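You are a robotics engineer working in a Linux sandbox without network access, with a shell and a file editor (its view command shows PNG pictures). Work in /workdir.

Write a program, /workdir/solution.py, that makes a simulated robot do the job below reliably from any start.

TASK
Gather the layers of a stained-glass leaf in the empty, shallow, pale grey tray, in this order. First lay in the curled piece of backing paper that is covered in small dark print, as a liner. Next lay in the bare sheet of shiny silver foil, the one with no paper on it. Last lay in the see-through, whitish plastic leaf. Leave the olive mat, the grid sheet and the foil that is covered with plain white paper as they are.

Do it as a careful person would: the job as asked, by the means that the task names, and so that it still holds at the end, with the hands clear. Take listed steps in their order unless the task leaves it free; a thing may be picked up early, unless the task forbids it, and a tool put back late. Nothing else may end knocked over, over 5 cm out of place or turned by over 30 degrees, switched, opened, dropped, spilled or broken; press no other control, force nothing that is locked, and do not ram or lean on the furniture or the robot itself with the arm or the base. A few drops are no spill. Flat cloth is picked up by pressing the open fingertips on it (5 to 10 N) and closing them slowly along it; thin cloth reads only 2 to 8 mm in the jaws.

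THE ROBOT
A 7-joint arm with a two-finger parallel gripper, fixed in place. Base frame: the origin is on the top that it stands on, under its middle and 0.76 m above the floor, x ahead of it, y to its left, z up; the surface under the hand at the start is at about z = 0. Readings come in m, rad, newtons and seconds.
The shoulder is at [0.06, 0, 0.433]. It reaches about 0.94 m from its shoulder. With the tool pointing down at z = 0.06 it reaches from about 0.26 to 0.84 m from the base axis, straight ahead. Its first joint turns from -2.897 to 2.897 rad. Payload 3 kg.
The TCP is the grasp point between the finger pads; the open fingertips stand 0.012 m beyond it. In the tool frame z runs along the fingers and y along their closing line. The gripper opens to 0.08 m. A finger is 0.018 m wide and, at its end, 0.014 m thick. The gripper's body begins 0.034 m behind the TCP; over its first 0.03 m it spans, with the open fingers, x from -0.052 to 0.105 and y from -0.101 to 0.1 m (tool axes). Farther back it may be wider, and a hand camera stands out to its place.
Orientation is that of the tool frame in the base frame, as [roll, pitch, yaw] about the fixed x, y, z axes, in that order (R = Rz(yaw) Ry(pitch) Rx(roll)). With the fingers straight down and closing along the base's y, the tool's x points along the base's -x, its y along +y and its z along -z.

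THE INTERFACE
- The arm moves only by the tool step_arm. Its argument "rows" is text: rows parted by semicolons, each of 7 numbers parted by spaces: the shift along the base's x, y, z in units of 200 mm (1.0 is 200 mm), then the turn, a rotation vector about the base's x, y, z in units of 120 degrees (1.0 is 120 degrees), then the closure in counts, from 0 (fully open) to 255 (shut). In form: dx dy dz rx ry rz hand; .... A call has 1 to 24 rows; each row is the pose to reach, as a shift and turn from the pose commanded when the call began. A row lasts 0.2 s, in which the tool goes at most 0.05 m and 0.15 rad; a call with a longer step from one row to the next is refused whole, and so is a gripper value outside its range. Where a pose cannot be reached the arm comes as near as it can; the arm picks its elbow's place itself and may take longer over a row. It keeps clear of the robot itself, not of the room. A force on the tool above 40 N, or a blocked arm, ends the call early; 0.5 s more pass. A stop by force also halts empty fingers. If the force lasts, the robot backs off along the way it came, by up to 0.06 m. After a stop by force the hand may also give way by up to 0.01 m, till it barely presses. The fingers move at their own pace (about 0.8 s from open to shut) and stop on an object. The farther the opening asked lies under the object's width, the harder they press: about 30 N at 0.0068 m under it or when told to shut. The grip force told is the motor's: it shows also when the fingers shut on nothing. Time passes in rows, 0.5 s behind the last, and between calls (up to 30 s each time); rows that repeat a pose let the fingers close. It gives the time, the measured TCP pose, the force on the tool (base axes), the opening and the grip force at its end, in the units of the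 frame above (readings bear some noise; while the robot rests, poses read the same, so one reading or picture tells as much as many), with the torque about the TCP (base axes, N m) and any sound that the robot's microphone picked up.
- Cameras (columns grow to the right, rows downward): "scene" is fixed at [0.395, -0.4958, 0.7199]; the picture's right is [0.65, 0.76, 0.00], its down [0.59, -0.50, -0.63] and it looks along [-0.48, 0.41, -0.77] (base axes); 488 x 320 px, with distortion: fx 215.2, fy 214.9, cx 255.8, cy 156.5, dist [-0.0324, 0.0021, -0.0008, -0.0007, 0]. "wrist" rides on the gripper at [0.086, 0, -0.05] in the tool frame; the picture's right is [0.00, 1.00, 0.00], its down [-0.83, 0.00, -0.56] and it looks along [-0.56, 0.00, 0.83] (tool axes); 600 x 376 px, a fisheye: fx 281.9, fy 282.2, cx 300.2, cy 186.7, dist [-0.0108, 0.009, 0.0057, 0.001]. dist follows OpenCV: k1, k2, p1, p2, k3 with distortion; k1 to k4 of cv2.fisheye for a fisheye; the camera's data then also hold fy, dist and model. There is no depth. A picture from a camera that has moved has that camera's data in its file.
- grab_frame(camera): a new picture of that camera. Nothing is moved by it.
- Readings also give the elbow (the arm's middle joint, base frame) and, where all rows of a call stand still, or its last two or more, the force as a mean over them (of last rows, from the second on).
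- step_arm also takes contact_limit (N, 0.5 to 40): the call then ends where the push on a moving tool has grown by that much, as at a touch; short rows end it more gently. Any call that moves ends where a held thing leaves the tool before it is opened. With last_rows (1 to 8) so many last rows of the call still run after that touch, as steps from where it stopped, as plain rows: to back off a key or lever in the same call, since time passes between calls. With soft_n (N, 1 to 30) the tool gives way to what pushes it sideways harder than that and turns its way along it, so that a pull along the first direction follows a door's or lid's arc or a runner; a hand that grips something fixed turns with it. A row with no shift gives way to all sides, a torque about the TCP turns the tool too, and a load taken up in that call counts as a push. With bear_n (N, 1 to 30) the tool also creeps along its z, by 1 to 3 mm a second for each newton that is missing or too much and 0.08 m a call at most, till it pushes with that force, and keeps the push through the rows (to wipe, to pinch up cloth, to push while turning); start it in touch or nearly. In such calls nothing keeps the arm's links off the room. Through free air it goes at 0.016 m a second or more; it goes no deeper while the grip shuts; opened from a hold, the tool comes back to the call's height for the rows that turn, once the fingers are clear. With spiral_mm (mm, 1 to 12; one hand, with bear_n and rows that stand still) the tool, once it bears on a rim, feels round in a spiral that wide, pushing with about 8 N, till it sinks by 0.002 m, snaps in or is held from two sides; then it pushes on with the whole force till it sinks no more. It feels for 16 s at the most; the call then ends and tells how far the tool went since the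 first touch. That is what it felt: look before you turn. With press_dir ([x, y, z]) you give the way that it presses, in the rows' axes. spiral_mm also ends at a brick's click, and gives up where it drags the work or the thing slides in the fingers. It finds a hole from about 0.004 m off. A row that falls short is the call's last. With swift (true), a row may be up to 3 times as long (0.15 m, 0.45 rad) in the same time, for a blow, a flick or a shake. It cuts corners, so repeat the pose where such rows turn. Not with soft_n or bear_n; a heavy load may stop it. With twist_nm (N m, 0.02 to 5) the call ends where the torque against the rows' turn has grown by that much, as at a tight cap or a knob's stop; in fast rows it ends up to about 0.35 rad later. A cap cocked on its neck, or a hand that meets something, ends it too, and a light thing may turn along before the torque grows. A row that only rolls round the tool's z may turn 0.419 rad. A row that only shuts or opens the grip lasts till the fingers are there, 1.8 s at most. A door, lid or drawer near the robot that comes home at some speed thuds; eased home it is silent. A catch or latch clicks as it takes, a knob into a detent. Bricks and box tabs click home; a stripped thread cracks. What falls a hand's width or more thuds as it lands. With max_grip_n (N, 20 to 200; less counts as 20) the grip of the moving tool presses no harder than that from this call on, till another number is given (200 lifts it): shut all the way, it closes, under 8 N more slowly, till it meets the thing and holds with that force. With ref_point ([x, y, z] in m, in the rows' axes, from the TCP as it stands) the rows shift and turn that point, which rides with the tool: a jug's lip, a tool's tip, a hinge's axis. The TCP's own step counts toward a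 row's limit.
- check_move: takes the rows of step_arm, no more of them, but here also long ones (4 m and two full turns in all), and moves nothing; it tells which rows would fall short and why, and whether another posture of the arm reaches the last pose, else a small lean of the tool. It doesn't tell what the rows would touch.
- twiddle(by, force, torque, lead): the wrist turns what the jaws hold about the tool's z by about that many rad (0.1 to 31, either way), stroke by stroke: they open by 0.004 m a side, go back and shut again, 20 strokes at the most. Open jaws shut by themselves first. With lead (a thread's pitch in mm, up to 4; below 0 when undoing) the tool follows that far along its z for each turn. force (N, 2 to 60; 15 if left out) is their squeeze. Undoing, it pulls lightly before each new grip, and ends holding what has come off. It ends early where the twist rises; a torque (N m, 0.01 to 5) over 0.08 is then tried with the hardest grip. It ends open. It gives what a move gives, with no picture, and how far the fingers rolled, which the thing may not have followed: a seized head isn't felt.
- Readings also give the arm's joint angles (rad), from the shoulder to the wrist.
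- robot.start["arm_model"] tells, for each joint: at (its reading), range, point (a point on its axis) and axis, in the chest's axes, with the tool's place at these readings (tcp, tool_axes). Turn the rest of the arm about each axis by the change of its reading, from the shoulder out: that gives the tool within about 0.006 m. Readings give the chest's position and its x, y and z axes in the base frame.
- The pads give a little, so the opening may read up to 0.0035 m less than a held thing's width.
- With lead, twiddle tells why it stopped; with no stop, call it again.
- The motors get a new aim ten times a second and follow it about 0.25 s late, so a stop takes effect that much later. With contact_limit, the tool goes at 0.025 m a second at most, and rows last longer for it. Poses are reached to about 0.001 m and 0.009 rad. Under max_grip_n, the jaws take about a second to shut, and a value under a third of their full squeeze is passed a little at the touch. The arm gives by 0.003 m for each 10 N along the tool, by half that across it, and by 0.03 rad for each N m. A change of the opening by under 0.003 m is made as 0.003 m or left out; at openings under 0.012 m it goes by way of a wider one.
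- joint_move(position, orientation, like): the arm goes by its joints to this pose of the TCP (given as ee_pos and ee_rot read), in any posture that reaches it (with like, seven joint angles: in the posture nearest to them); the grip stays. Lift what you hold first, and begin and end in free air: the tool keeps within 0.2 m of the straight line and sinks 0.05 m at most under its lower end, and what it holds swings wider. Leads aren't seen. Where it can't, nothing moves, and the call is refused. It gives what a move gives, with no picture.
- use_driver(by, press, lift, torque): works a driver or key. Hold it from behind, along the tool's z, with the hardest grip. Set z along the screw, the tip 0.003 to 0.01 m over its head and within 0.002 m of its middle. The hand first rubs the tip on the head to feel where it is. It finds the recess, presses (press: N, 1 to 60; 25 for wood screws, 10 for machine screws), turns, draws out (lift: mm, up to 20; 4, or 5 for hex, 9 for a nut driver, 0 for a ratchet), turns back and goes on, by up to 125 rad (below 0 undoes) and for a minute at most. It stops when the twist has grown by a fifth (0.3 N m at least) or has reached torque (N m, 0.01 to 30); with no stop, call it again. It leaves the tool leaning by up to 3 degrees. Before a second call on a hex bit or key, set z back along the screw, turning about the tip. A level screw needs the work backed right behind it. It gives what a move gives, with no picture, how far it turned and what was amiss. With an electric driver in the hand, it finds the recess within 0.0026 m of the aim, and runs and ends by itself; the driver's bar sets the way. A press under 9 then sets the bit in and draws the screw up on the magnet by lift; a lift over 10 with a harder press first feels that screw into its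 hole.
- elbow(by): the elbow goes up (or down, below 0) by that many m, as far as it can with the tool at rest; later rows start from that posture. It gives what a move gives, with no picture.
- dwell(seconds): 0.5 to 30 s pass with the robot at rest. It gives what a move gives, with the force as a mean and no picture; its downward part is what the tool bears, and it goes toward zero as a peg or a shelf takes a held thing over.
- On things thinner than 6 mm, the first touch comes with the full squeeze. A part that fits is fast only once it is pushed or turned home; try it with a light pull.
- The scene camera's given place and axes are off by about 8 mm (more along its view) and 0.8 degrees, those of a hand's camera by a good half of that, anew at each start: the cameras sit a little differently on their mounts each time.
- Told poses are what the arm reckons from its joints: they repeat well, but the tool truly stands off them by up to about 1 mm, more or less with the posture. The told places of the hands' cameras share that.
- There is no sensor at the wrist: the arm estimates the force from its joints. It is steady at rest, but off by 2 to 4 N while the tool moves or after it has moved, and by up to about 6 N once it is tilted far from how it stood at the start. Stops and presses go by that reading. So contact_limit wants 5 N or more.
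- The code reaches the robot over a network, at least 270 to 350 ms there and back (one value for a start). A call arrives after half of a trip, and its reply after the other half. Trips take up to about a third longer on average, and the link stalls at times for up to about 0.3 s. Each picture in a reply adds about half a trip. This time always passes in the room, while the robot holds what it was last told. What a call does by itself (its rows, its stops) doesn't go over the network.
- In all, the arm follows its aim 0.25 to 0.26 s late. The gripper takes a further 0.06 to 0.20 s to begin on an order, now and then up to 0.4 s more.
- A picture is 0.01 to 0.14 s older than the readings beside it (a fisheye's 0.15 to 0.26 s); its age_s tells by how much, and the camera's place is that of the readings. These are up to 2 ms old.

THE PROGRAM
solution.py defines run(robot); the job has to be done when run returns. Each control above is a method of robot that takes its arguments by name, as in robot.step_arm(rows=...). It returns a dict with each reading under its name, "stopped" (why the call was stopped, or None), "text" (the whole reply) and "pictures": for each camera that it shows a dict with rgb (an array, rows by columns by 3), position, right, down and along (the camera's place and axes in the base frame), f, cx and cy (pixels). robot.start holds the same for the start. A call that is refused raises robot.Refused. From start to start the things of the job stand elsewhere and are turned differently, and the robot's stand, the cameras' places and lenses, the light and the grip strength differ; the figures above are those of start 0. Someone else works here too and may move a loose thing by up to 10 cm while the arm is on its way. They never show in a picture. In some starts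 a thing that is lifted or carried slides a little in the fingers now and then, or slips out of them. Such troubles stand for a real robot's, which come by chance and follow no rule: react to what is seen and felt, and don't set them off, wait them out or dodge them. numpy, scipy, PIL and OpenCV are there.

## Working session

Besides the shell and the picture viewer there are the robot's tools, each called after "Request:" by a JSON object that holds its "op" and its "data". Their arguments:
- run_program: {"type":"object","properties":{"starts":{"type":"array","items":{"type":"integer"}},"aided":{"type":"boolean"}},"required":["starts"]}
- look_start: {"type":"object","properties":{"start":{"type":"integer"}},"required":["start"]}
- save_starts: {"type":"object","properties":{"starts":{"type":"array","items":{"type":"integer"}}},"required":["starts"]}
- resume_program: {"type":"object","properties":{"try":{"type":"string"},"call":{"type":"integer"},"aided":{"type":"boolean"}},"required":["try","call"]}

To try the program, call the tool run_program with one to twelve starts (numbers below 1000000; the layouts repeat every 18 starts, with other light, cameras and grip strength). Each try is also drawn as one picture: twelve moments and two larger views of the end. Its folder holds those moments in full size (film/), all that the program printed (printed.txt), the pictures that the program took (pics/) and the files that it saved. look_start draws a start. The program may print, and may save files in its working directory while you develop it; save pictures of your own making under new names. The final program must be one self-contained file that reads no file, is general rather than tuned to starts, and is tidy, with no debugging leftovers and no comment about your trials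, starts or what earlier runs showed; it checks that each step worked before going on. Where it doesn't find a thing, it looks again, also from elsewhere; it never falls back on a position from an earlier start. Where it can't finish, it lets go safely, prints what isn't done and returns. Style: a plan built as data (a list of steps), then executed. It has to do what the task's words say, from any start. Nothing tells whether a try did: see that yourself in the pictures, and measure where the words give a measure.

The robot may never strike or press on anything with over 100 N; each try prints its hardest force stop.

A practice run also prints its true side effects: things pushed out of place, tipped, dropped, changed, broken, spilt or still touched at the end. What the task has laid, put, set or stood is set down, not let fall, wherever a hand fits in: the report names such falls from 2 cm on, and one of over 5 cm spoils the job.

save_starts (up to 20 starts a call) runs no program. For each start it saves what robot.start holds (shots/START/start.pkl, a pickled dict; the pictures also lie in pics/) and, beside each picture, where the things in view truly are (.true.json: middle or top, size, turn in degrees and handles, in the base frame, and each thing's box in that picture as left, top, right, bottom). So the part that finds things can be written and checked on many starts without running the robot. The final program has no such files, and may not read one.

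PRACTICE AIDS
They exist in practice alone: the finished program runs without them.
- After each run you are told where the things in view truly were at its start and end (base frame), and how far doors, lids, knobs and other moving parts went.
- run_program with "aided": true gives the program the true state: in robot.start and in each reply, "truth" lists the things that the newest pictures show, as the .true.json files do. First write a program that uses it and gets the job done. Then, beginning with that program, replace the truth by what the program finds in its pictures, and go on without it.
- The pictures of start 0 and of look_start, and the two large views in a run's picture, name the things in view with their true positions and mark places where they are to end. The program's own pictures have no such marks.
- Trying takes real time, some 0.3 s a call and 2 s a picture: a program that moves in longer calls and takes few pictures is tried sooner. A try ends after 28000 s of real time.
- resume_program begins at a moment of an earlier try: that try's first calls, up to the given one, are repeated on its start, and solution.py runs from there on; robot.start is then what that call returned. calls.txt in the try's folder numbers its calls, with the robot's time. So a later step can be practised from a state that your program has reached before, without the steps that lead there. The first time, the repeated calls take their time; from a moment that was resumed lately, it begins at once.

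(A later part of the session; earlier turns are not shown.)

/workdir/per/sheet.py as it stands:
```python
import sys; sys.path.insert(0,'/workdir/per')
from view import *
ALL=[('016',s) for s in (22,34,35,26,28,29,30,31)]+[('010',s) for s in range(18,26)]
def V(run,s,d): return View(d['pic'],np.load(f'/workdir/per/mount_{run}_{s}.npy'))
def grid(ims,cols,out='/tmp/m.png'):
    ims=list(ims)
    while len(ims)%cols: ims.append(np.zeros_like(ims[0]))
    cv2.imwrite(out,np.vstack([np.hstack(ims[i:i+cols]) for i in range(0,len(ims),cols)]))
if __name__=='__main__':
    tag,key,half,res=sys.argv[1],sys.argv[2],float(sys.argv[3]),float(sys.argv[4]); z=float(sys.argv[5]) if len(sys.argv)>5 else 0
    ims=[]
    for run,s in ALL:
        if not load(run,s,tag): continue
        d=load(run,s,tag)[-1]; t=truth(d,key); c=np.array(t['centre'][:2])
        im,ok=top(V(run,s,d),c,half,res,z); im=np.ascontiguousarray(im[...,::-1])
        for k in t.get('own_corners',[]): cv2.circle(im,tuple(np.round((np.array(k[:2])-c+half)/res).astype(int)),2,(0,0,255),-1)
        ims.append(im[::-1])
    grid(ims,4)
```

View /tmp/m.png

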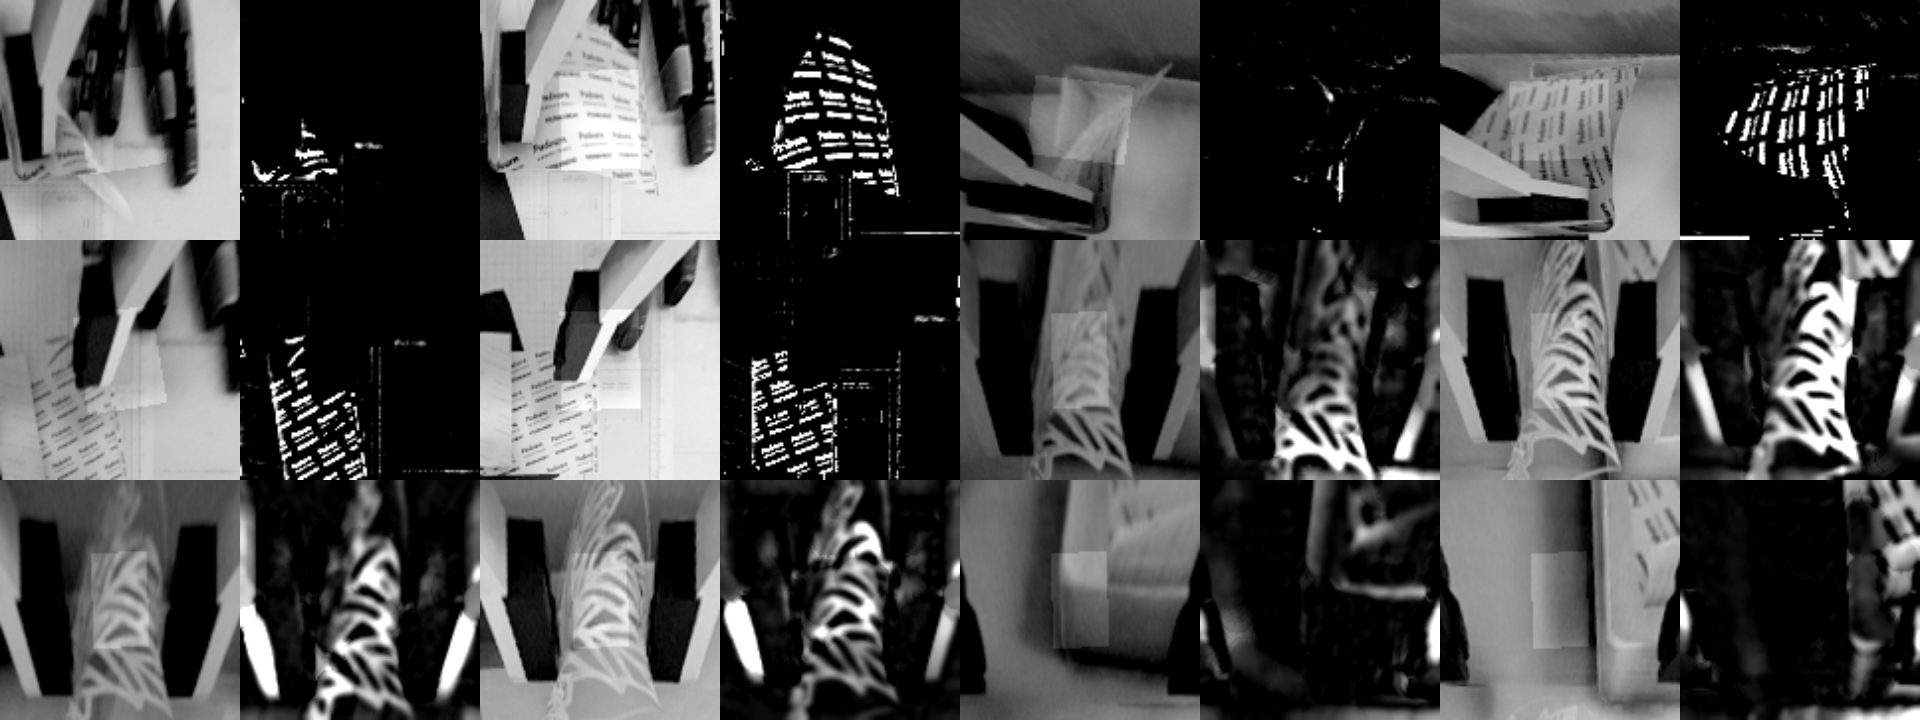

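```bash
cd /workdir; ls; ls src per dev runs | head -150; cat src/a_head.py src/b_geo.py src/b_geo2.py
```

```text
dev
per
pics
runs
shots
solution.py
src
start0
dev:
common.py
e1.py
e10.py
e11.py
e12.py
e2.py
e3.py
e4.py
e5.py
e6.py
e7.py
e8.py
e9.py
geo.py
lib.py
mk.sh
mont.py

per:
cal.py
cal2.py
col.py
fp.py
h.py
mount_010_18.npy
mount_010_19.npy
mount_010_20.npy
mount_010_21.npy
mount_010_22.npy
mount_010_23.npy
mount_010_24.npy
mount_010_25.npy
mount_016_22.npy
mount_016_26.npy
mount_016_28.npy
mount_016_29.npy
mount_016_30.npy
mount_016_31.npy
mount_016_34.npy
mount_016_35.npy
sheet.py
t.py
view.py

runs:
002_start16
003_start7
004_start7
005_start10
005_start15
005_start2
005_start6
005_start7
005_start9
006_start10
006_start15
006_start2
006_start6
006_start7
006_start9
007_start10
007_start15
007_start2
007_start6
007_start7
007_start9
008_start0
008_start10
008_start14
008_start15
008_start2
008_start3
008_start4
008_start5
008_start6
008_start7
008_start8
008_start9
009_start13
009_start14
009_start15
009_start17
009_start2
009_start4
010_start18
010_start19
010_start20
010_start21
010_start22
010_start23
010_start24
010_start25
011_start22
012_start22
013_start20
013_start23
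014_start20
014_start23
014_start27
015_start16
015_start22
015_start34
015_start4
015_start40
015_start52
016_start22
016_start26
016_start28
016_start29
016_start30
016_start31
016_start34
016_start35

src:
a_head.py
b_geo.py
b_geo2.py
c_find.py
"""Lay the printed backing paper, the bare foil and the clear leaf into the tray, in that order.

Everything is found in pictures of the wrist camera, redrawn as charts seen from straight above.
Lengths are in metres and angles in degrees. The hand always points down; its yaw is the direction
in which its camera looks, and its jaws close across that direction.
"""
import itertools
from dataclasses import dataclass

import cv2
import numpy as np
from scipy.optimize import least_squares
from scipy.spatial.transform import Rotation

# The things.
TRAY_SIZE, TRAY_HEIGHT = (0.19, 0.18), 0.022
PRINT_SIZE, CURL_WIDTH, CURL_HEIGHT = (0.068, 0.094), 0.033, 0.009
FOIL_SIZE = (0.14, 0.10)
LEAF_RADIUS = 0.033


# ---------------------------------------------------------------- geometry

def unit(angle):
    return np.array([np.cos(np.radians(angle)), np.sin(np.radians(angle))])


def nearest_turn(angle, wanted, period):
    """The angle that is equal to `angle` but for whole periods and lies nearest to `wanted`."""
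    return angle + period * round((wanted - angle) / period)


@dataclass
class Pose:
    """Where a flat thing lies, and how well the picture bears that out."""
    centre: np.ndarray
    angle: float = 0.0
    rating: float = 0.0

    def at(self, along, across):
        return self.centre + along * unit(self.angle) + across * unit(self.angle + 90)

    def offset(self, point):
        return (point - self.centre) @ np.column_stack([unit(self.angle), unit(self.angle + 90)])

    def covers(self, point, size):
        """Whether a point lies in the rectangle of that size round this pose."""
        return np.all(abs(self.offset(point)) <= np.divide(size, 2), axis=-1)


class View:
    """A picture of the fisheye. `mount` shifts and turns the told camera, in its own axes."""

    def __init__(self, picture, mount):
        self.picture, self.mount = picture, mount

    def camera(self, mount=None):
        mount = self.mount if mount is None else mount
        axes = np.column_stack([self.picture[key] for key in ("right", "down", "along")])
        eye = self.picture["position"] + axes @ mount[:3]
        return eye, axes @ Rotation.from_rotvec(mount[3:]).as_matrix()

    def rays(self, points):
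        eye, axes = self.camera()
        return (points - eye) @ axes

    def on_table(self, rays, mount=None):
        eye, axes = self.camera(mount)
        ways = rays @ axes.T
        return eye[:2] - ways[..., :2] * eye[2] / ways[..., 2:]

    def middle(self):
        return self.on_table(np.array([0.0, -0.1, 1.0]))

    def sample(self, points, whole=False):
        """The colours at a grid of points, and which are in sight: in front of the fingers, or `whole`."""
        picture, k = self.picture, self.picture["dist"]
        x, y, z = np.moveaxis(self.rays(points), -1, 0)
        aside = np.hypot(x, y) + 1e-12
        angle = np.minimum(np.arctan2(aside, z), 1.3)
        scale = angle * np.polyval([k[3], k[2], k[1], k[0], 1], angle ** 2) / aside
        column = (picture["cx"] + picture["f"] * x * scale).astype("f")
        row = (picture["cy"] + picture["fy"] * y * scale).astype("f")
        rows, columns = picture["rgb"].shape[:2]
        seen = (angle < 1.02) & (column > 1) & (column < columns - 2) & (row > 1)
        colours = cv2.remap(picture["rgb"], column, row, cv2.INTER_CUBIC, borderMode=cv2.BORDER_REPLICATE)
        return colours, seen & (row < rows * (0.95 if whole else 0.69))

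    def shows(self, pose, size):
        """Whether all of a rectangle on the table is in sight."""
        corners = [[[*pose.at(x * size[0], y * size[1]), 0.0] for x in (-0.5, 0.5)] for y in (-0.5, 0.5)]
        return bool(self.sample(np.array(corners))[1].all())


class Chart:
    """A level plane as seen from above, in logarithms, so that shade and colour cast drop out."""

    def __init__(self, view, centre, radius, height=0.0, step=0.001, whole=False):
        self.centre, self.step, self.half = np.array(centre, float), step, round(radius / step)
        ticks = np.arange(-self.half, self.half + 1) * step
        x, y = np.meshgrid(centre[0] + ticks, centre[1] + ticks)
        colours, self.seen = view.sample(np.dstack([x, y, np.full_like(x, height)]), whole)
        red, green, blue = np.moveaxis(np.log(colours.astype("f") + 4), -1, 0)
        self.light = (red + green + blue) / 3
        self.blue = self.smooth(blue - red, 0.001)
        self.pink = self.smooth(red - green, 0.001)

    def points(self, pixels):
        return self.centre + (np.asarray(pixels) - self.half) * self.step

    def places(self):
        return self.points(np.dstack(np.indices(self.light.shape)[::-1]))

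    def smooth(self, layer, sigma):
        return cv2.GaussianBlur(layer.astype("f"), (0, 0), sigma / self.step)

    def disc(self, diameter):
        size = 2 * round(diameter / self.step / 2) + 1
        return cv2.getStructuringElement(cv2.MORPH_ELLIPSE, (size, size))

    def morph(self, layer, operation, diameter):
        return cv2.morphologyEx(layer.astype("f"), operation, self.disc(diameter))

    def usual(self, layer, percentile=50):
        return np.percentile(layer[self.seen], percentile) if self.seen.any() else 0.0

    def pale(self):
        """Where the chart shows something white or grey."""
        coloured = np.hypot(self.blue - self.usual(self.blue), self.pink - self.usual(self.pink)) > 0.16
        return self.seen & ~coloured & (self.light > self.usual(self.light, 75) - 0.9)

    def best_pose(self, layers, angles, rate, step):
        """Try a pattern at every place and angle.

        rate(mean, *layers) rates the pattern for all places at once; mean(layer, along, across)
        is the mean of a layer over that box, in the pattern's own axes.
        """
        shrink, half = self.step / step, int(self.half * self.step / step)
        size = (2 * half + 1,) * 2
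        layers = [self.smooth(layer, step / 2) for layer in layers]

        def mean(layer, along, across):
            box = [2 * round((high - low) / step / 2 - 0.5) + 1 for low, high in (along, across)]
            shift = np.array([[1, 0, -sum(along) / 2 / step], [0, 1, -sum(across) / 2 / step]])
            return cv2.warpAffine(cv2.blur(layer, box, borderType=cv2.BORDER_CONSTANT), shift, size)

        best = Pose(self.centre, 0.0, -np.inf)
        for angle in angles:
            turn = cv2.getRotationMatrix2D((self.half, self.half), float(angle), shrink)
            turn[:, 2] += half - self.half
            ratings = rate(mean, *(cv2.warpAffine(layer, turn, size) for layer in layers))
            _, rating, _, pixel = cv2.minMaxLoc(ratings)
            if rating > best.rating:
                best = Pose(Pose(self.centre, angle).at(*(np.array(pixel) - half) * step), float(angle), rating)
        return best


def ramp(value, low, high):
    return np.clip((value - low) / (high - low), 0, 1).astype("f")


# ---------------------------------------------------------------- the camera's true mount

def match_patches(first, second, reach, half=12):
    """Points of the table that two charts both show: where each of the two puts them."""
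    a, b = (chart.smooth(chart.light, 0.001) - chart.smooth(chart.light, 0.005) for chart in (first, second))
    side = 2 * (half + reach) + 1
    shared = cv2.erode((first.seen & second.seen).astype("u1"), np.ones((side, side), "u1"), borderValue=0)
    shared &= cv2.erode(first.pale().astype("u1"), np.ones((2 * half + 1,) * 2, "u1"))
    corners = cv2.goodFeaturesToTrack(np.clip(a, -0.08, 0.08), 250, 0.01, 10, mask=shared, blockSize=9)
    pairs = []
    for x, y in [] if corners is None else corners[:, 0].astype(int):
        wide = half + reach
        fit = cv2.matchTemplate(b[y - wide:y + wide + 1, x - wide:x + wide + 1],
                                a[y - half:y + half + 1, x - half:x + half + 1], cv2.TM_CCOEFF_NORMED)
        _, best, _, (column, row) = cv2.minMaxLoc(fit)
        if best < 0.7 or not (0 < column < 2 * reach and 0 < row < 2 * reach):
            continue
        before = np.array([fit[row, column - 1], fit[row - 1, column]])
        after = np.array([fit[row, column + 1], fit[row + 1, column]])
        shift = np.array([column, row]) - reach + (after - before) / (2 * (2 * best - after - before) + 1e-9)
        fit[max(row - 2, 0):row + 3, max(column - 2, 0):column + 3] = -1
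        if fit.max() < best - 0.08:
            pairs.append([(x, y), (x, y) + shift])
    points = first.points(np.reshape(pairs, (-1, 2, 2)))
    return np.moveaxis(np.dstack([points, np.zeros((len(points), 2))]), 1, 0)


def fit_mount(views, mount, centre):
    """Set `mount` so that the views agree about the table. Gives the number of points that agree."""
    for reach, tolerance in ((16, 0.002), (6, 0.0006), (6, 0.0004)):
        charts = [Chart(view, centre, 0.3) for view in views]
        matches = []
        for (one, first), (other, second) in itertools.combinations(zip(views, charts), 2):
            here, there = match_patches(first, second, reach)
            eyes = one.camera()[0], other.camera()[0]
            parallax = (here - eyes[0])[:, :2] / eyes[0][2] - (there - eyes[1])[:, :2] / eyes[1][2]
            parallax /= np.linalg.norm(parallax, axis=1, keepdims=True) + 1e-9
            matches.append((one, one.rays(here), other, other.rays(there), parallax))

        def misfits(guess):
            # A raised point strays only along its parallax, so the two parts are weighed apart.
            parts = [guess / np.repeat([0.007, 0.014], 3)]
            for one, here, other, there, parallax in matches:
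                stray = (one.on_table(here, guess) - other.on_table(there, guess)) / tolerance
                parts += [np.sum(stray * parallax, axis=1), np.sum(stray * parallax[:, ::-1] * [1, -1], axis=1)]
            return np.concatenate(parts)

        result = least_squares(misfits, mount, loss="cauchy", x_scale=0.003)
        mount[:] = result.x
    return np.count_nonzero(abs(result.fun[6:]) < 1.5) // 2
```

```bash
cd /workdir; cat src/c_find.py; cat per/t.py
```

```text
# ---------------------------------------------------------------- finding the things

def span(length, middle=0.0):
    return middle - length / 2, middle + length / 2


def oriented(axis, across, along):
    """A box that lies `across` the given axis of a pattern and `along` the other."""
    return (tuple(sorted(across)), along)[::1 - 2 * axis]


def filled(mean, layer, size, margin=0.012):
    """How evenly a layer fills a rectangle, less how much of it there is beside the rectangle."""
    halves = [((-side / 2, 0), (0, side / 2)) for side in size]
    inside = np.array([mean(layer, *box) for box in itertools.product(*halves)])
    beside = np.array([mean(layer, *oriented(axis, span(margin, sign * (size[axis] + margin) / 2), span(size[1 - axis])))
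                       for axis, sign in itertools.product((0, 1), (1, -1))])
    return (inside.mean(0) + inside.min(0) - beside.mean(0) - beside.max(0)) / 2


def outlined(mean, layers, box):
    """How much of a box's outline is a step in the layers."""
    total = 0
    for axis in (0, 1):
        before, after = (oriented(axis, (0, sign * 0.003), span(0.008)) for sign in (-1, 1))
        steps = np.tanh(sum(abs(mean(layer, *after) - mean(layer, *before)) for layer in layers))
        total = total + sum(mean(steps, *oriented(axis, span(0.001, at), box[1 - axis])) for at in box[axis]) / 4
    return total


def near(angle):
    return angle + np.arange(-7, 8)


def find_tray(view, centre, radius):
    """The tray is bluer than the table and ends in a thin bright rim."""
    def layers(chart):
        pale = chart.pale()
        rim = ramp(chart.morph(chart.light, cv2.MORPH_TOPHAT, 0.008), 0.03, 0.12)
        return [chart.blue * pale, pale, rim * chart.seen]

    def rate(mean, blue, pale, rim):
        total = 0
        for axis, sign in itertools.product((0, 1), (1, -1)):
            inner, outer = (oriented(axis, span(0.009, side * sign * 0.007), span(0.012)) for side in (-1, 1))
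            shares = mean(pale, *inner) + 1e-6, mean(pale, *outer) + 1e-6
            rise = ramp(mean(blue, *inner) / shares[0] - mean(blue, *outer) / shares[1], 0.01, 0.05)
            line = mean(rim, *oriented(axis, span(0.003), span(0.012))) - mean(rim, *inner)
            wall = rise * (np.minimum(*shares) > 0.6) * (0.3 + 0.7 * ramp(line, 0.0, 0.7))
            place = span(0.001, sign * (TRAY_SIZE[axis] / 2 - 0.001))
            total = total + mean(wall, *oriented(axis, place, span(TRAY_SIZE[1 - axis]))) / 4
        return total

    chart = Chart(view, centre, radius + 0.14, TRAY_HEIGHT, whole=True)
    rough = chart.best_pose(layers(chart), range(0, 180, 3), rate, 0.003)
    chart = Chart(view, rough.centre, 0.16, TRAY_HEIGHT, whole=True)
    return chart.best_pose(layers(chart), np.r_[near(rough.angle), near(rough.angle + 90)], rate, 0.001)


def ground(chart):
    """The brightness with thin dark strokes taken out."""
    return chart.morph(chart.light, cv2.MORPH_CLOSE, 0.006)


def ink(chart):
    """Thin, dark, colourless strokes on an even pale ground."""
    blank = ground(chart)
    even = chart.morph(blank, cv2.MORPH_GRADIENT, 0.006) < 0.15
    bright = blank > chart.usual(chart.light, 75) - 0.5
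    colour = abs(chart.blue - chart.smooth(chart.blue, 0.005))
    return ramp(blank - chart.light - 2 * colour, 0.04, 0.14) * chart.pale() * even * bright


def find_paper(view, centre, radius):
    """The pose of the printed face, pointing away from the blank curl along one of its long sides."""
    def rate_face(mean, strokes):
        return filled(mean, strokes, PRINT_SIZE)

    def rate_whole(mean, strokes, light, blue, curl_light, curl_blue):
        face = span(PRINT_SIZE[0]), span(PRINT_SIZE[1])
        curl = span(CURL_WIDTH, -(PRINT_SIZE[0] + CURL_WIDTH) / 2), face[1]
        return (3 * rate_face(mean, strokes) + outlined(mean, (light, blue), face)
                + outlined(mean, (curl_light, curl_blue), curl))

    chart = Chart(view, centre, radius + 0.07, 0.001)
    rough = chart.best_pose([ink(chart)], range(0, 180, 6), rate_face, 0.003)
    low, high = (Chart(view, rough.centre, 0.11, height) for height in (0.001, CURL_HEIGHT))
    layers = [ink(low), ground(low) / 0.2, low.blue / 0.05, ground(high) / 0.2, high.blue / 0.05]
    fine = low.best_pose(layers, np.r_[near(rough.angle), near(rough.angle + 180)], rate_whole, 0.001)
    return Pose(fine.centre, fine.angle, rough.rating * view.shows(fine, PRINT_SIZE))


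def find_foil(view, centre, radius):
    """The bare foil is a whole rectangle of glints and shades."""
    def glitter(chart):
        blank, white = chart.morph(chart.light, cv2.MORPH_CLOSE, 0.004), chart.usual(chart.light, 75)
        lightest, darkest = (chart.morph(blank, way, 0.012) for way in (cv2.MORPH_DILATE, cv2.MORPH_ERODE))
        wavy = np.minimum(*(chart.morph(blank, way, 0.02) for way in (cv2.MORPH_TOPHAT, cv2.MORPH_BLACKHAT)) )
        relief = chart.morph(blank, cv2.MORPH_TOPHAT, 0.02) + chart.morph(blank, cv2.MORPH_BLACKHAT, 0.02)
        return ramp(relief, 0.05, 0.2) * chart.pale() * (lightest > white - 0.15) * (darkest > white - 0.7)

    def rate_glitter(mean, spots):
        return filled(mean, spots, FOIL_SIZE)

    def rate_whole(mean, spots, light, blue):
        return rate_glitter(mean, spots) + outlined(mean, (light, blue), [span(side) for side in FOIL_SIZE])

    chart = Chart(view, centre, radius + 0.1)
    rough = chart.best_pose([glitter(chart)], range(0, 180, 6), rate_glitter, 0.003)
    chart = Chart(view, rough.centre, 0.15)
    layers = [glitter(chart), chart.light / 0.2, chart.blue / 0.05]
    fine = chart.best_pose(layers, range(0, 180, 2), rate_whole, 0.002)
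    fine = chart.best_pose(layers, near(fine.angle), rate_whole, 0.001)
    return Pose(fine.centre, fine.angle, rough.rating * view.shows(fine, FOIL_SIZE))


def veins(chart):
    """How far thin bright lines stand out."""
    return chart.morph(chart.smooth(chart.light, 0.0007), cv2.MORPH_TOPHAT, 0.008)


def patches(mean, layer, count, distance, size):
    """A layer's means over square patches that stand in a circle."""
    places = [distance * unit(angle) for angle in np.arange(count) * 360 / count]
    return np.array([mean(layer, span(size, x), span(size, y)) for x, y in places])


def find_leaf(view, centre, radius):
    """On the table, the leaf is a round patch of faint veins, a little lighter and bluer than the wood."""
    def rate(mean, *layers):
        blue, light, lines, rough = (patches(mean, layer, 4, 0.012, 0.016) for layer in layers)
        blue_ring, light_ring, lines_ring, rough_ring = (patches(mean, layer, 12, 0.04, 0.01) for layer in layers)
        bluer = blue.min(0) - blue_ring
        bare = (ramp(bluer, 0.005, 0.022) * (bluer < 0.08) * ramp(lines.min(0) - lines_ring, -0.003, 0.003)
                * ramp(rough_ring, 0.4, 0.1))
        lighter = light.mean(0) - np.median(light_ring[:6] + light_ring[6:], axis=0) / 2
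        return (np.sort(bare, axis=0)[3:6].mean(0) * ramp(lighter, 0.0, 0.02) * ramp(lighter, 0.3, 0.2)
                * ramp(rough.max(0), 0.3, 0.05))

    chart = Chart(view, centre, radius + 0.05)
    rough = (chart.morph(chart.light, cv2.MORPH_GRADIENT, 0.008) > 0.3) | ~chart.pale()
    leaf = chart.best_pose([chart.blue, chart.light, veins(chart), rough], [0], rate, 0.002)
    chart = Chart(view, leaf.centre, 0.055, step=0.0005)
    places = chart.places()
    for _ in range(8):
        away = np.linalg.norm(places - leaf.centre, axis=-1)
        tint = chart.blue - np.percentile(chart.blue[(away > 0.036) & (away < 0.046)], 40)
        weight = ramp(tint, 0.01, 0.025) * (away < LEAF_RADIUS) + 1e-9
        leaf.centre = np.tensordot(weight, places, 2) / weight.sum()
    lines = veins(chart)
    drawn = (lines > 0.6 * np.percentile(lines[away < 0.025], 85)) & (tint > 0.005) & (away < LEAF_RADIUS + 0.003)
    drawn = chart.morph(drawn, cv2.MORPH_CLOSE, 0.003).astype("u1")
    _, labels, stats, _ = cv2.connectedComponentsWithStats(drawn)
    if len(stats) > 1:
        middle, size = cv2.minEnclosingCircle(places[labels == 1 + stats[1:, cv2.CC_STAT_AREA].argmax()].astype("f") * 1000)
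        if abs(size / 1000 - LEAF_RADIUS) < 0.004:
            leaf.centre = np.array(middle) / 1000
        else: leaf.angle=9
    return leaf


import sys,time,pickle,glob; sys.path.insert(0,'/workdir/per')
src=''.join(open(f).read() for f in sorted(glob.glob('/workdir/src/[abc]_*.py'))); exec(compile(src,'sol','exec'))
from view import load, truth
from sheet import ALL, grid
def V(run,s,d): return View(d['pic'],np.load(f'/workdir/per/mount_{run}_{s}.npy'))
def true_pose(d,key):
    t=truth(d,key)
    if t is None: return None
    if key=='marker tray': return Pose(np.array(t['centre'][:2]),t['yaw'])
    k=np.array(t['own_corners'])[:,:2]
    if key=='printed':
        v=k[2]-k[1]; p=Pose((k[1]+k[2])/2,np.degrees(np.arctan2(v[1],v[0]))-90); return Pose(p.at(-0.034,0),p.angle)
    if key=='acetate': return Pose(np.array(t['centre'][:2])-[0.002,0],0)
    v=k[1]-k[0]+k[2]-k[3]; return Pose(k.mean(0),np.degrees(np.arctan2(v[1],v[0])))
def test(find,key,tags,radius=0.35,period=180,sets=ALL):
    for tag in tags:
        o=[]; t0=time.time()
        for run,s in sets:
            for d in load(run,s,tag)[-1:]:
                v=V(run,s,d); p=find(v,v.middle(),radius); T=true_pose(d,key)
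                e=T.offset(p.centre)*1e3 if T else np.array([999,999])
                o.append(f'{p.rating:.2f}'+(f'({e[0]:.0f},{e[1]:.0f},{nearest_turn(p.angle,T.angle,period)-T.angle:.0f})' if np.hypot(*e)<30 else 'x'))
        print(tag,f'{(time.time()-t0)/max(len(o),1):.1f}s',' '.join(o),flush=True)
```

```bash
cd /workdir; cat dev/lib.py dev/common.py dev/e12.py
```

```text
import numpy as np, cv2, pickle
from scipy.spatial.transform import Rotation as Rot

DOWN = np.diag([-1.0, 1.0, -1.0])
def Rz(a): return Rot.from_euler('z', a).as_matrix()
def tool(yaw_deg, pitch_deg=0.0, roll_deg=0.0):
    """pitch>0: fingers point back toward the camera side (camera looks more steeply down)."""
    return Rz(np.radians(yaw_deg)) @ Rot.from_euler('y', np.radians(pitch_deg)).as_matrix() @ Rot.from_euler('x', np.radians(roll_deg)).as_matrix() @ DOWN
def counts(w): return int(round(np.clip(255*(1-w/0.08),0,255)))

class Arm:
    def __init__(s, robot):
        s.r = robot; s.last = robot.start
        s.p = np.array(robot.start['ee_pos'], float)
        s.R = Rot.from_euler('xyz', robot.start['ee_rot']).as_matrix()
        s.g = counts(robot.start['gripper_width']) if robot.start['gripper_force']<5 else 255
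        s.n = 0; s.truth = {}; s.shots=[]
        s.note(robot.start)
    def note(s, rep):
        if 'ee_pos' in rep: s.last = rep
        for t in rep.get('truth', []) or []:
            s.truth[t['name']] = t
    def sync(s):
        s.p = np.array(s.last['ee_pos'], float)
        s.R = Rot.from_euler('xyz', s.last['ee_rot']).as_matrix()
    def send(s, poses, **kw):
        rows = []
        for p, R, g in poses:
            d = (np.asarray(p) - s.p)/0.2
            rv = Rot.from_matrix(R @ s.R.T).as_rotvec()/np.radians(120)
            rows.append(' '.join(f'{v:.5f}' for v in (*d, *rv)) + f' {int(g)}')
        rep = s.r.step_arm(rows='; '.join(rows), **kw)
        s.note(rep)
        s.p, s.R, s.g = np.array(poses[-1][0], float), poses[-1][1], poses[-1][2]
        if rep['stopped'] or 'bear_n' in kw: s.sync()
        return rep
    def move(s, p=None, R=None, g=None, step=0.04, turn=0.13, **kw):
        p = s.p if p is None else np.array(p, float); R = s.R if R is None else R; g = s.g if g is None else g
        rv = Rot.from_matrix(R @ s.R.T).as_rotvec()
        n = int(max(1, np.ceil(np.linalg.norm(p-s.p)/step), np.ceil(np.linalg.norm(rv)/turn)))
        poses = [(s.p+(p-s.p)*k/n, Rot.from_rotvec(rv*k/n).as_matrix() @ s.R, g) for k in range(1, n+1)]
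        for i in range(0, n, 20):
            rep = s.send(poses[i:i+20], **kw)
            if rep['stopped']: print('STOP', rep['stopped']); break
        return rep
    def show(s, tag=''):
        r = s.last
        print(tag, 't', r['clock'], 'pos', r['ee_pos'], 'cmd', np.round(s.p,4), 'rot', r['ee_rot'], 'F', r['wrist_force'], 'w', r['gripper_width'], r['gripper_force'], 'stop', r['stopped'])
    def snap(s, tag, cam='wrist'):
        rep = s.r.grab_frame(camera=cam); s.note(rep)
        pic = rep['pictures'][cam]
        s.n += 1
        name = f'x{s.n:02d}_{tag}'
        cv2.imwrite(name+'.png', pic['rgb'][..., ::-1])
        pickle.dump({'pic': pic, 'truth': rep.get('truth'), 'ee_pos': s.last.get('ee_pos'), 'ee_rot': s.last.get('ee_rot')}, open(name+'.pkl', 'wb'))
        return pic
    def tell(s, *names):
        for n, t in s.truth.items():
            if any(k in n for k in names): print('   ', n, {k: v for k, v in t.items() if k in ('centre','top_z','own_corners','lies_open')})

def pinch(a, xy, yaw, w=0.04, force=7, n=12, tag='', wend=0.0):
    a.move([xy[0], xy[1], 0.06], tool(yaw), counts(w)); 
    a.move([xy[0], xy[1], 0.02], tool(yaw)); a.show('above')
    a.send([([xy[0], xy[1], 0.02-0.002*k], a.R, a.g) for k in range(1, 8)], contact_limit=5); a.show('touch')
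    a.send([(a.p, a.R, a.g)]*6, bear_n=force); a.show('bear')
    a.snap(tag+'_down')
    gs = np.linspace(a.g, counts(wend), n+1)[1:]
    a.send([(a.p, a.R, g) for g in gs]+[(a.p, a.R, gs[-1])]*3, bear_n=force); a.show('closed')
    a.snap(tag+'_closed')

STARTS = {0:(-0.1004,0.5205),1:(-0.0952,0.4974),2:(0.1371,0.3925),3:(0.1588,0.5306),4:(0.3351,0.3506),5:(0.0254,0.5507),6:(0.3103,0.3194),7:(0.3865,0.2931),8:(0.1122,0.5327),9:(0.399,0.2758),10:(0.5679,0.3588),11:(0.0798,0.5001),12:(-0.1882,0.4951),13:(0.372,0.3657),14:(0.3419,0.3642),15:(-0.012,0.4499),16:(0.4849,0.268),17:(0.3184,0.3075)}
def which(robot):
    p = robot.start['ee_pos']
    return min(STARTS, key=lambda k: np.hypot(STARTS[k][0]-p[0], STARTS[k][1]-p[1]))
def brief(a, key):
    for n, t in a.truth.items():
        if key in n: return f"c{t['centre']} top {t.get('top_z')} open {t.get('lies_open')} z{[c[2] for c in t.get('own_corners',[])]}"
def line(a, tag, key=None):
    r = a.last
    print(f"{tag:10s} t{r['clock']:.0f} p{r['ee_pos']} F{r['wrist_force']} w{r['gripper_width']} g{r['gripper_force']}", (r['stopped'] or '')[:50], brief(a, key) if key else '')
def press(a, xy, R, w, force, z0=0.02):
    a.move([xy[0], xy[1], z0+0.03], R, counts(w))
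    a.move([xy[0], xy[1], z0], R)
    a.send([([xy[0], xy[1], z0-0.002*k], a.R, a.g) for k in range(1, 9)], contact_limit=5); line(a,'touch')
    zt = a.p[2]
    a.move(a.p-[0,0,force*0.0003]); line(a,'press')
    return zt
def close(a, ws, key, tag, per=0.004):
    for w in ws:
        n = int(np.ceil(abs(counts(w)-a.g)/255*0.08/per))
        gs = np.linspace(a.g, counts(w), n+1)[1:]
        a.send([(a.p, a.R, g) for g in gs]+[(a.p, a.R, gs[-1])])
        a.snap(f'{tag}_{int(w*1000)}'); line(a, f'{tag}_{int(w*1000)}', key)
def lift(a, key, tag):
    a.move(a.p+[0,0,0.015], step=0.005); a.move(a.p+[0,0,0.045], step=0.02); a.snap(tag+'_lift'); line(a, 'lift', key)

import builtins
_log = open('log.txt', 'w')
def print(*x): builtins.print(*x, file=_log, flush=True)
def grip(a, w, per=0.004, hold=1, **kw):
    for _ in range(4):
        n = max(1, int(np.ceil(abs(counts(w)-a.g)/255*0.08/per)))
        gs = np.linspace(a.g, counts(w), n+1)[1:]
        p, R = a.p.copy(), a.R
        rep = a.send([(p, R, g) for g in gs]+[(p, R, gs[-1])]*hold, **kw)
        if not rep['stopped']: return rep
        line(a, 'gripstop'); a.g = counts(rep['gripper_width']); a.move(p)
def look(a, tag, key):
    a.snap(tag); line(a, tag, key)

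def press(a, xy, R, w, force, z0=0.02):
    a.move([xy[0], xy[1], z0+0.03], R, counts(w))
    a.move([xy[0], xy[1], z0], R, step=0.015)
    f0 = a.last['wrist_force'][2]
    a.send([([xy[0], xy[1], z0-0.002*k], a.R, a.g) for k in range(1, 9)], contact_limit=5); line(a,'touch')
    for _ in range(3):
        err = force-(a.last['wrist_force'][2]-f0)
        if abs(err) < 1.2: break
        a.move(a.p-[0,0,err*0.0003]); line(a,'press')
    a.f0 = f0
def centre(a, key):
    return np.array([t for n,t in a.truth.items() if key in n][0]['centre'][:2])

def fine(a, tag, key):
    r = a.last; R = Rot.from_euler('xyz', r['ee_rot']).as_matrix()
    T = R.T @ (np.array(r['ft_torque'])-a.t0); F = R.T @ (np.array(r['wrist_force'])-a.F0)
    t = [t for n,t in a.truth.items() if key in n][0]
    d = R.T @ (np.array(t['centre'])-r['ee_pos'])
    print(f"{tag:6s} z{r['ee_pos'][2]*1e3:.1f} roll{R[2,1]*1e3:+.0f} Fz{-F[2]:.1f} Fy{F[1]:+.1f} Tx{T[0]:+.2f} w{r['gripper_width']*1e3:.1f} g{r['gripper_force']} | d{d[0]*1e3:+.0f},{d[1]*1e3:+.0f} top{t['top_z']*1e3:.0f} z{[round(c[2]*1e3) for c in t['own_corners']]}", (r['stopped'] or '')[17:40])
def press2(a, xy, R, w, force, key, z0=0.02):
    a.move([xy[0], xy[1], z0+0.02], R, counts(w))
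    a.move([xy[0], xy[1], z0], R, step=0.01)
    a.F0 = np.array(a.last['wrist_force']); a.t0 = np.array(a.last['ft_torque']); fine(a,'above',key)
    a.send([([xy[0], xy[1], z0-0.002*k], a.R, a.g) for k in range(1, 9)], contact_limit=5); a.R = R
    for _ in range(3):
        err = force-(a.last['wrist_force'][2]-a.F0[2])
        if abs(err) < 1.5: break
        a.move(a.p-[0,0,err*0.0003])
    fine(a,'press',key)
def T(a,key): return [t for n,t in a.truth.items() if key in n][0]
def unit(deg): return np.array([np.cos(np.radians(deg)), np.sin(np.radians(deg))])
def st(a,key):
    t=T(a,key); return f"{key[:5]} c{[round(v*1e3) for v in t['centre']]} top{round(t.get('top_z',0)*1e3)} o{t.get('lies_open')} "+str([[round(v*1e3) for v in c] for c in t.get('own_corners',[])]).replace(' ','')
def L(a, tag, *keys):
    r = a.last; R = Rot.from_euler('xyz', r['ee_rot']).as_matrix()
    print(f"{tag:8s} t{r['clock']:.0f} p{[round(v*1e3,1) for v in r['ee_pos']]} r{R[2,1]*1e3:+.0f} F{r['wrist_force']} w{r['gripper_width']*1e3:.1f} g{r['gripper_force']}", (r['stopped'] or '')[8:45], *[st(a,k) for k in keys])
def turnto(a, p, yaw0, yaw1, step=0.04, pitch0=0, pitch1=0, g=None):
    p0 = a.p.copy(); n = int(max(1, np.ceil(np.linalg.norm(np.array(p)-p0)/step), np.ceil(np.hypot(yaw1-yaw0,pitch1-pitch0)/7.5)))
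    g = a.g if g is None else g
    poses = [(p0+(np.array(p)-p0)*k/n, tool(yaw0+(yaw1-yaw0)*k/n, pitch0+(pitch1-pitch0)*k/n), g) for k in range(1,n+1)]
    for i in range(0,n,22):
        rep = a.send(poses[i:i+22])
        if rep['stopped']: L(a,'STOP'); break
    if np.linalg.norm(a.p-a.last['ee_pos'])>0.006: print('SHORT', a.p, a.last['text'][-300:]); a.sync()
def glide(a, p1, w1, n, R1=None, **kw):
    """shift and change the opening together"""
    p0, g0, R0 = a.p.copy(), a.g, a.R; R1 = R0 if R1 is None else R1
    rv = Rot.from_matrix(R1@R0.T).as_rotvec()
    return a.send([(p0+(np.array(p1)-p0)*k/n, Rot.from_rotvec(rv*k/n).as_matrix()@R0, round(g0+(counts(w1)-g0)*k/n)) for k in range(1,n+1)], **kw)
def variant(robot, n): return int(round(abs(robot.start['ee_pos'][0])*1e4+abs(robot.start['ee_pos'][1])*1e4)) % n
def tray(a):
    t = T(a,'marker tray'); return np.array(t['centre'][:2]), (t['yaw']+45)%90-45
def still(a): a.send([(a.p,a.R,a.g)])
def frame(a):
    k = np.array(T(a,'printed')['own_corners'])[:,:2]
    v = k[2]-k[1]; v/=np.linalg.norm(v); u=np.array([v[1],-v[0]])
    return k[1]-0.1*u, u, v, np.degrees(np.arctan2(v[1],v[0]))
def run(robot):
    a = Arm(robot); vf = variant(robot,3); vl = variant(robot,2); print('variants', vf, vl)
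    a.move([a.p[0],a.p[1],0.27])
    turnto(a,[0.2,0.42,0.27], 0, 90); still(a); a.snap('s1')
    turnto(a,[0.36,0.22,0.27], 90, 150); still(a); a.snap('s2')
    turnto(a,[0.42,0.10,0.27], 150, 90); still(a); a.snap('s3')
    turnto(a,[0.45,0.15,0.27], 90, 20); still(a); a.snap('s4')
    F,u,v,yaw = frame(a); c = F+0.05*u+0.047*v
    turnto(a,[max(c[0],0.3),c[1]-0.01,0.14],20,90); still(a); a.snap('paper')
    cur=90
    if F[0]<0.235:
        y2=yaw+68; A=F-0.012*u+0.048*v; g=A-0.04*unit(y2+90)
        turnto(a,[g[0]+0.04,g[1],0.07],90,y2,g=0); turnto(a,[g[0],g[1],0.035],y2,y2,0.02); turnto(a,[g[0],g[1],0.018],y2,y2,0.008); L(a,'hook','printed'); a.snap('hook'); print(a.last['joint angles'])
        e=g+0.036*u-0.004*v; turnto(a,[e[0],e[1],0.018],y2,y2,0.005); L(a,'drawn','printed'); turnto(a,[e[0],e[1],0.04],y2,y2,0.01)
        F,u,v,yaw = frame(a); c = F+0.05*u+0.047*v
        turnto(a,[max(c[0],0.3),c[1]-0.01,0.14],y2,90); still(a); a.snap('paper')
    g=F+0.019*u+0.018*v
    turnto(a,[g[0],g[1],0.06],90,yaw,g=counts(0.055)); still(a); a.snap('paper_pre')
    turnto(a,[g[0],g[1],0.019],yaw,yaw,0.012); L(a,'down'); glide(a,a.p,0.006,12); L(a,'closed','printed')
    a.move(a.p+[0,0,0.015],step=0.005); a.move(a.p+[0.02,0,0.05],step=0.02); still(a); a.snap('paper_held'); L(a,'up','printed')
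    tc,ty = tray(a); p = tc+0.02*unit(ty)-0.046*unit(ty+90)
    turnto(a,[p[0],p[1],0.09], yaw, 180+ty); still(a); a.snap('paper_over'); a.move([p[0],p[1],0.06], step=0.015); a.move([p[0],p[1],0.021], step=0.01); glide(a,a.p,0.044,8); a.move(a.p+[0,0,0.05],step=0.015)
    turnto(a,[tc[0],tc[1]-0.02,0.17],180+ty,90,g=0); still(a); a.snap('tray1'); L(a,'done','printed'); print(tc,ty)
    c = centre(a,'flat foil'); fy=94
    turnto(a,[c[0],c[1]-0.01,0.17],90,fy); still(a); a.snap('foil')
    a.move([c[0],c[1],0.06], g=counts(0.066)); still(a); a.snap('foil_pre')
    a.move([c[0],c[1],0.017],step=0.015); a.move([c[0],c[1],0.0105],step=0.002); L(a,'press')
    for i in range(3):
        glide(a,a.p,0,12); L(a,'closed','flat foil')
        if a.last['gripper_width']<0.003: break
        a.g=counts(a.last['gripper_width']); a.move([c[0],c[1],0.0105],step=0.002)
    a.g=255; a.move(a.p+[0,0,0.015],step=0.005); a.move([c[0],c[1],0.09],step=0.02); still(a); a.snap('foil_held'); L(a,'up','flat foil')
    p = tc+0.026*unit(ty+90)
    turnto(a,[p[0],p[1],0.09],fy,90+ty); still(a); a.snap('foil_over')
    a.move([p[0],p[1],0.04], step=0.015); a.move([p[0],p[1],0.02], step=0.007); L(a,'low','flat foil')
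    if vf==0:
        a.send([(a.p,a.R,a.g)]*8, bear_n=8); L(a,'bear')
        glide(a,a.p,0.066,16,bear_n=8); L(a,'spread','flat foil')
    if vf==1:
        a.move([p[0],p[1],0.0175]); glide(a,a.p,0.012,2); L(a,'let')
        a.send([(a.p,a.R,a.g)]*8, bear_n=9); L(a,'bear')
        for w in (0.03,0.048,0.066): glide(a,a.p,w,5,bear_n=9); L(a,'spread','flat foil')
    if vf==2:
        a.move([p[0],p[1],0.0175]); glide(a,a.p,0.012,2); L(a,'let')
        for w in (0.021,0.03,0.039,0.048,0.057,0.066):
            a.move([p[0],p[1],0.0175]); a.sync(); a.R=tool(90+ty); a.move([p[0],p[1],0.0135],step=0.002); L(a,'press'); glide(a,a.p,w,1); L(a,'spread','flat foil')
    a.move(a.p+[0,0,0.01],step=0.005); a.sync(); turnto(a,[p[0],p[1],0.07],90+ty,90+ty,0.02)
    turnto(a,[tc[0],tc[1]-0.02,0.17],90+ty,90,g=0); still(a); a.snap('tray2'); L(a,'done','printed','flat foil')
    for attempt in range(3):
        c = centre(a,'acetate')-[0.002,0]
        turnto(a,[c[0],c[1]-0.005,0.11],90,90,g=0); still(a); a.snap('leaf')
        g = c-0.008*tool(90)[:2,1]
        a.move([g[0],g[1],0.05], tool(90,0,0.5), g=counts(0.058)); still(a); a.snap('leaf_pre')
        a.move([g[0],g[1],0.016],step=0.015); a.move([g[0],g[1],0.0095],step=0.002); L(a,'press')
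        glide(a,a.p+(-0.012*tool(90)[:,1] if vl else 0),0.028,5); L(a,'closed','acetate')
        if a.last['stopped']: a.g=counts(a.last['gripper_width']); glide(a,a.p,0.028,3); L(a,'closed2','acetate')
        a.snap('leaf_closed')
        a.move(a.p+[0,0,0.012], step=0.004); a.sync(); a.R=tool(90); a.move([a.p[0],a.p[1],0.06], step=0.02); still(a); a.snap('leaf_held'); L(a,'lift','acetate')
        if T(a,'acetate')['top_z']>0.04: break
    p = tc+0.012*unit(ty+90)
    a.move([p[0],p[1],0.065], tool(90), step=0.025); still(a); a.snap('leaf_over')
    a.move([p[0],p[1],0.032], step=0.01); L(a,'down','acetate'); glide(a,a.p,0.078,10)
    a.move([p[0],p[1],0.07], step=0.015); a.move([tc[0],tc[1]-0.02,0.17]); still(a); a.snap('tray3'); L(a,'done','printed','flat foil','acetate'); print(tray(a))
```

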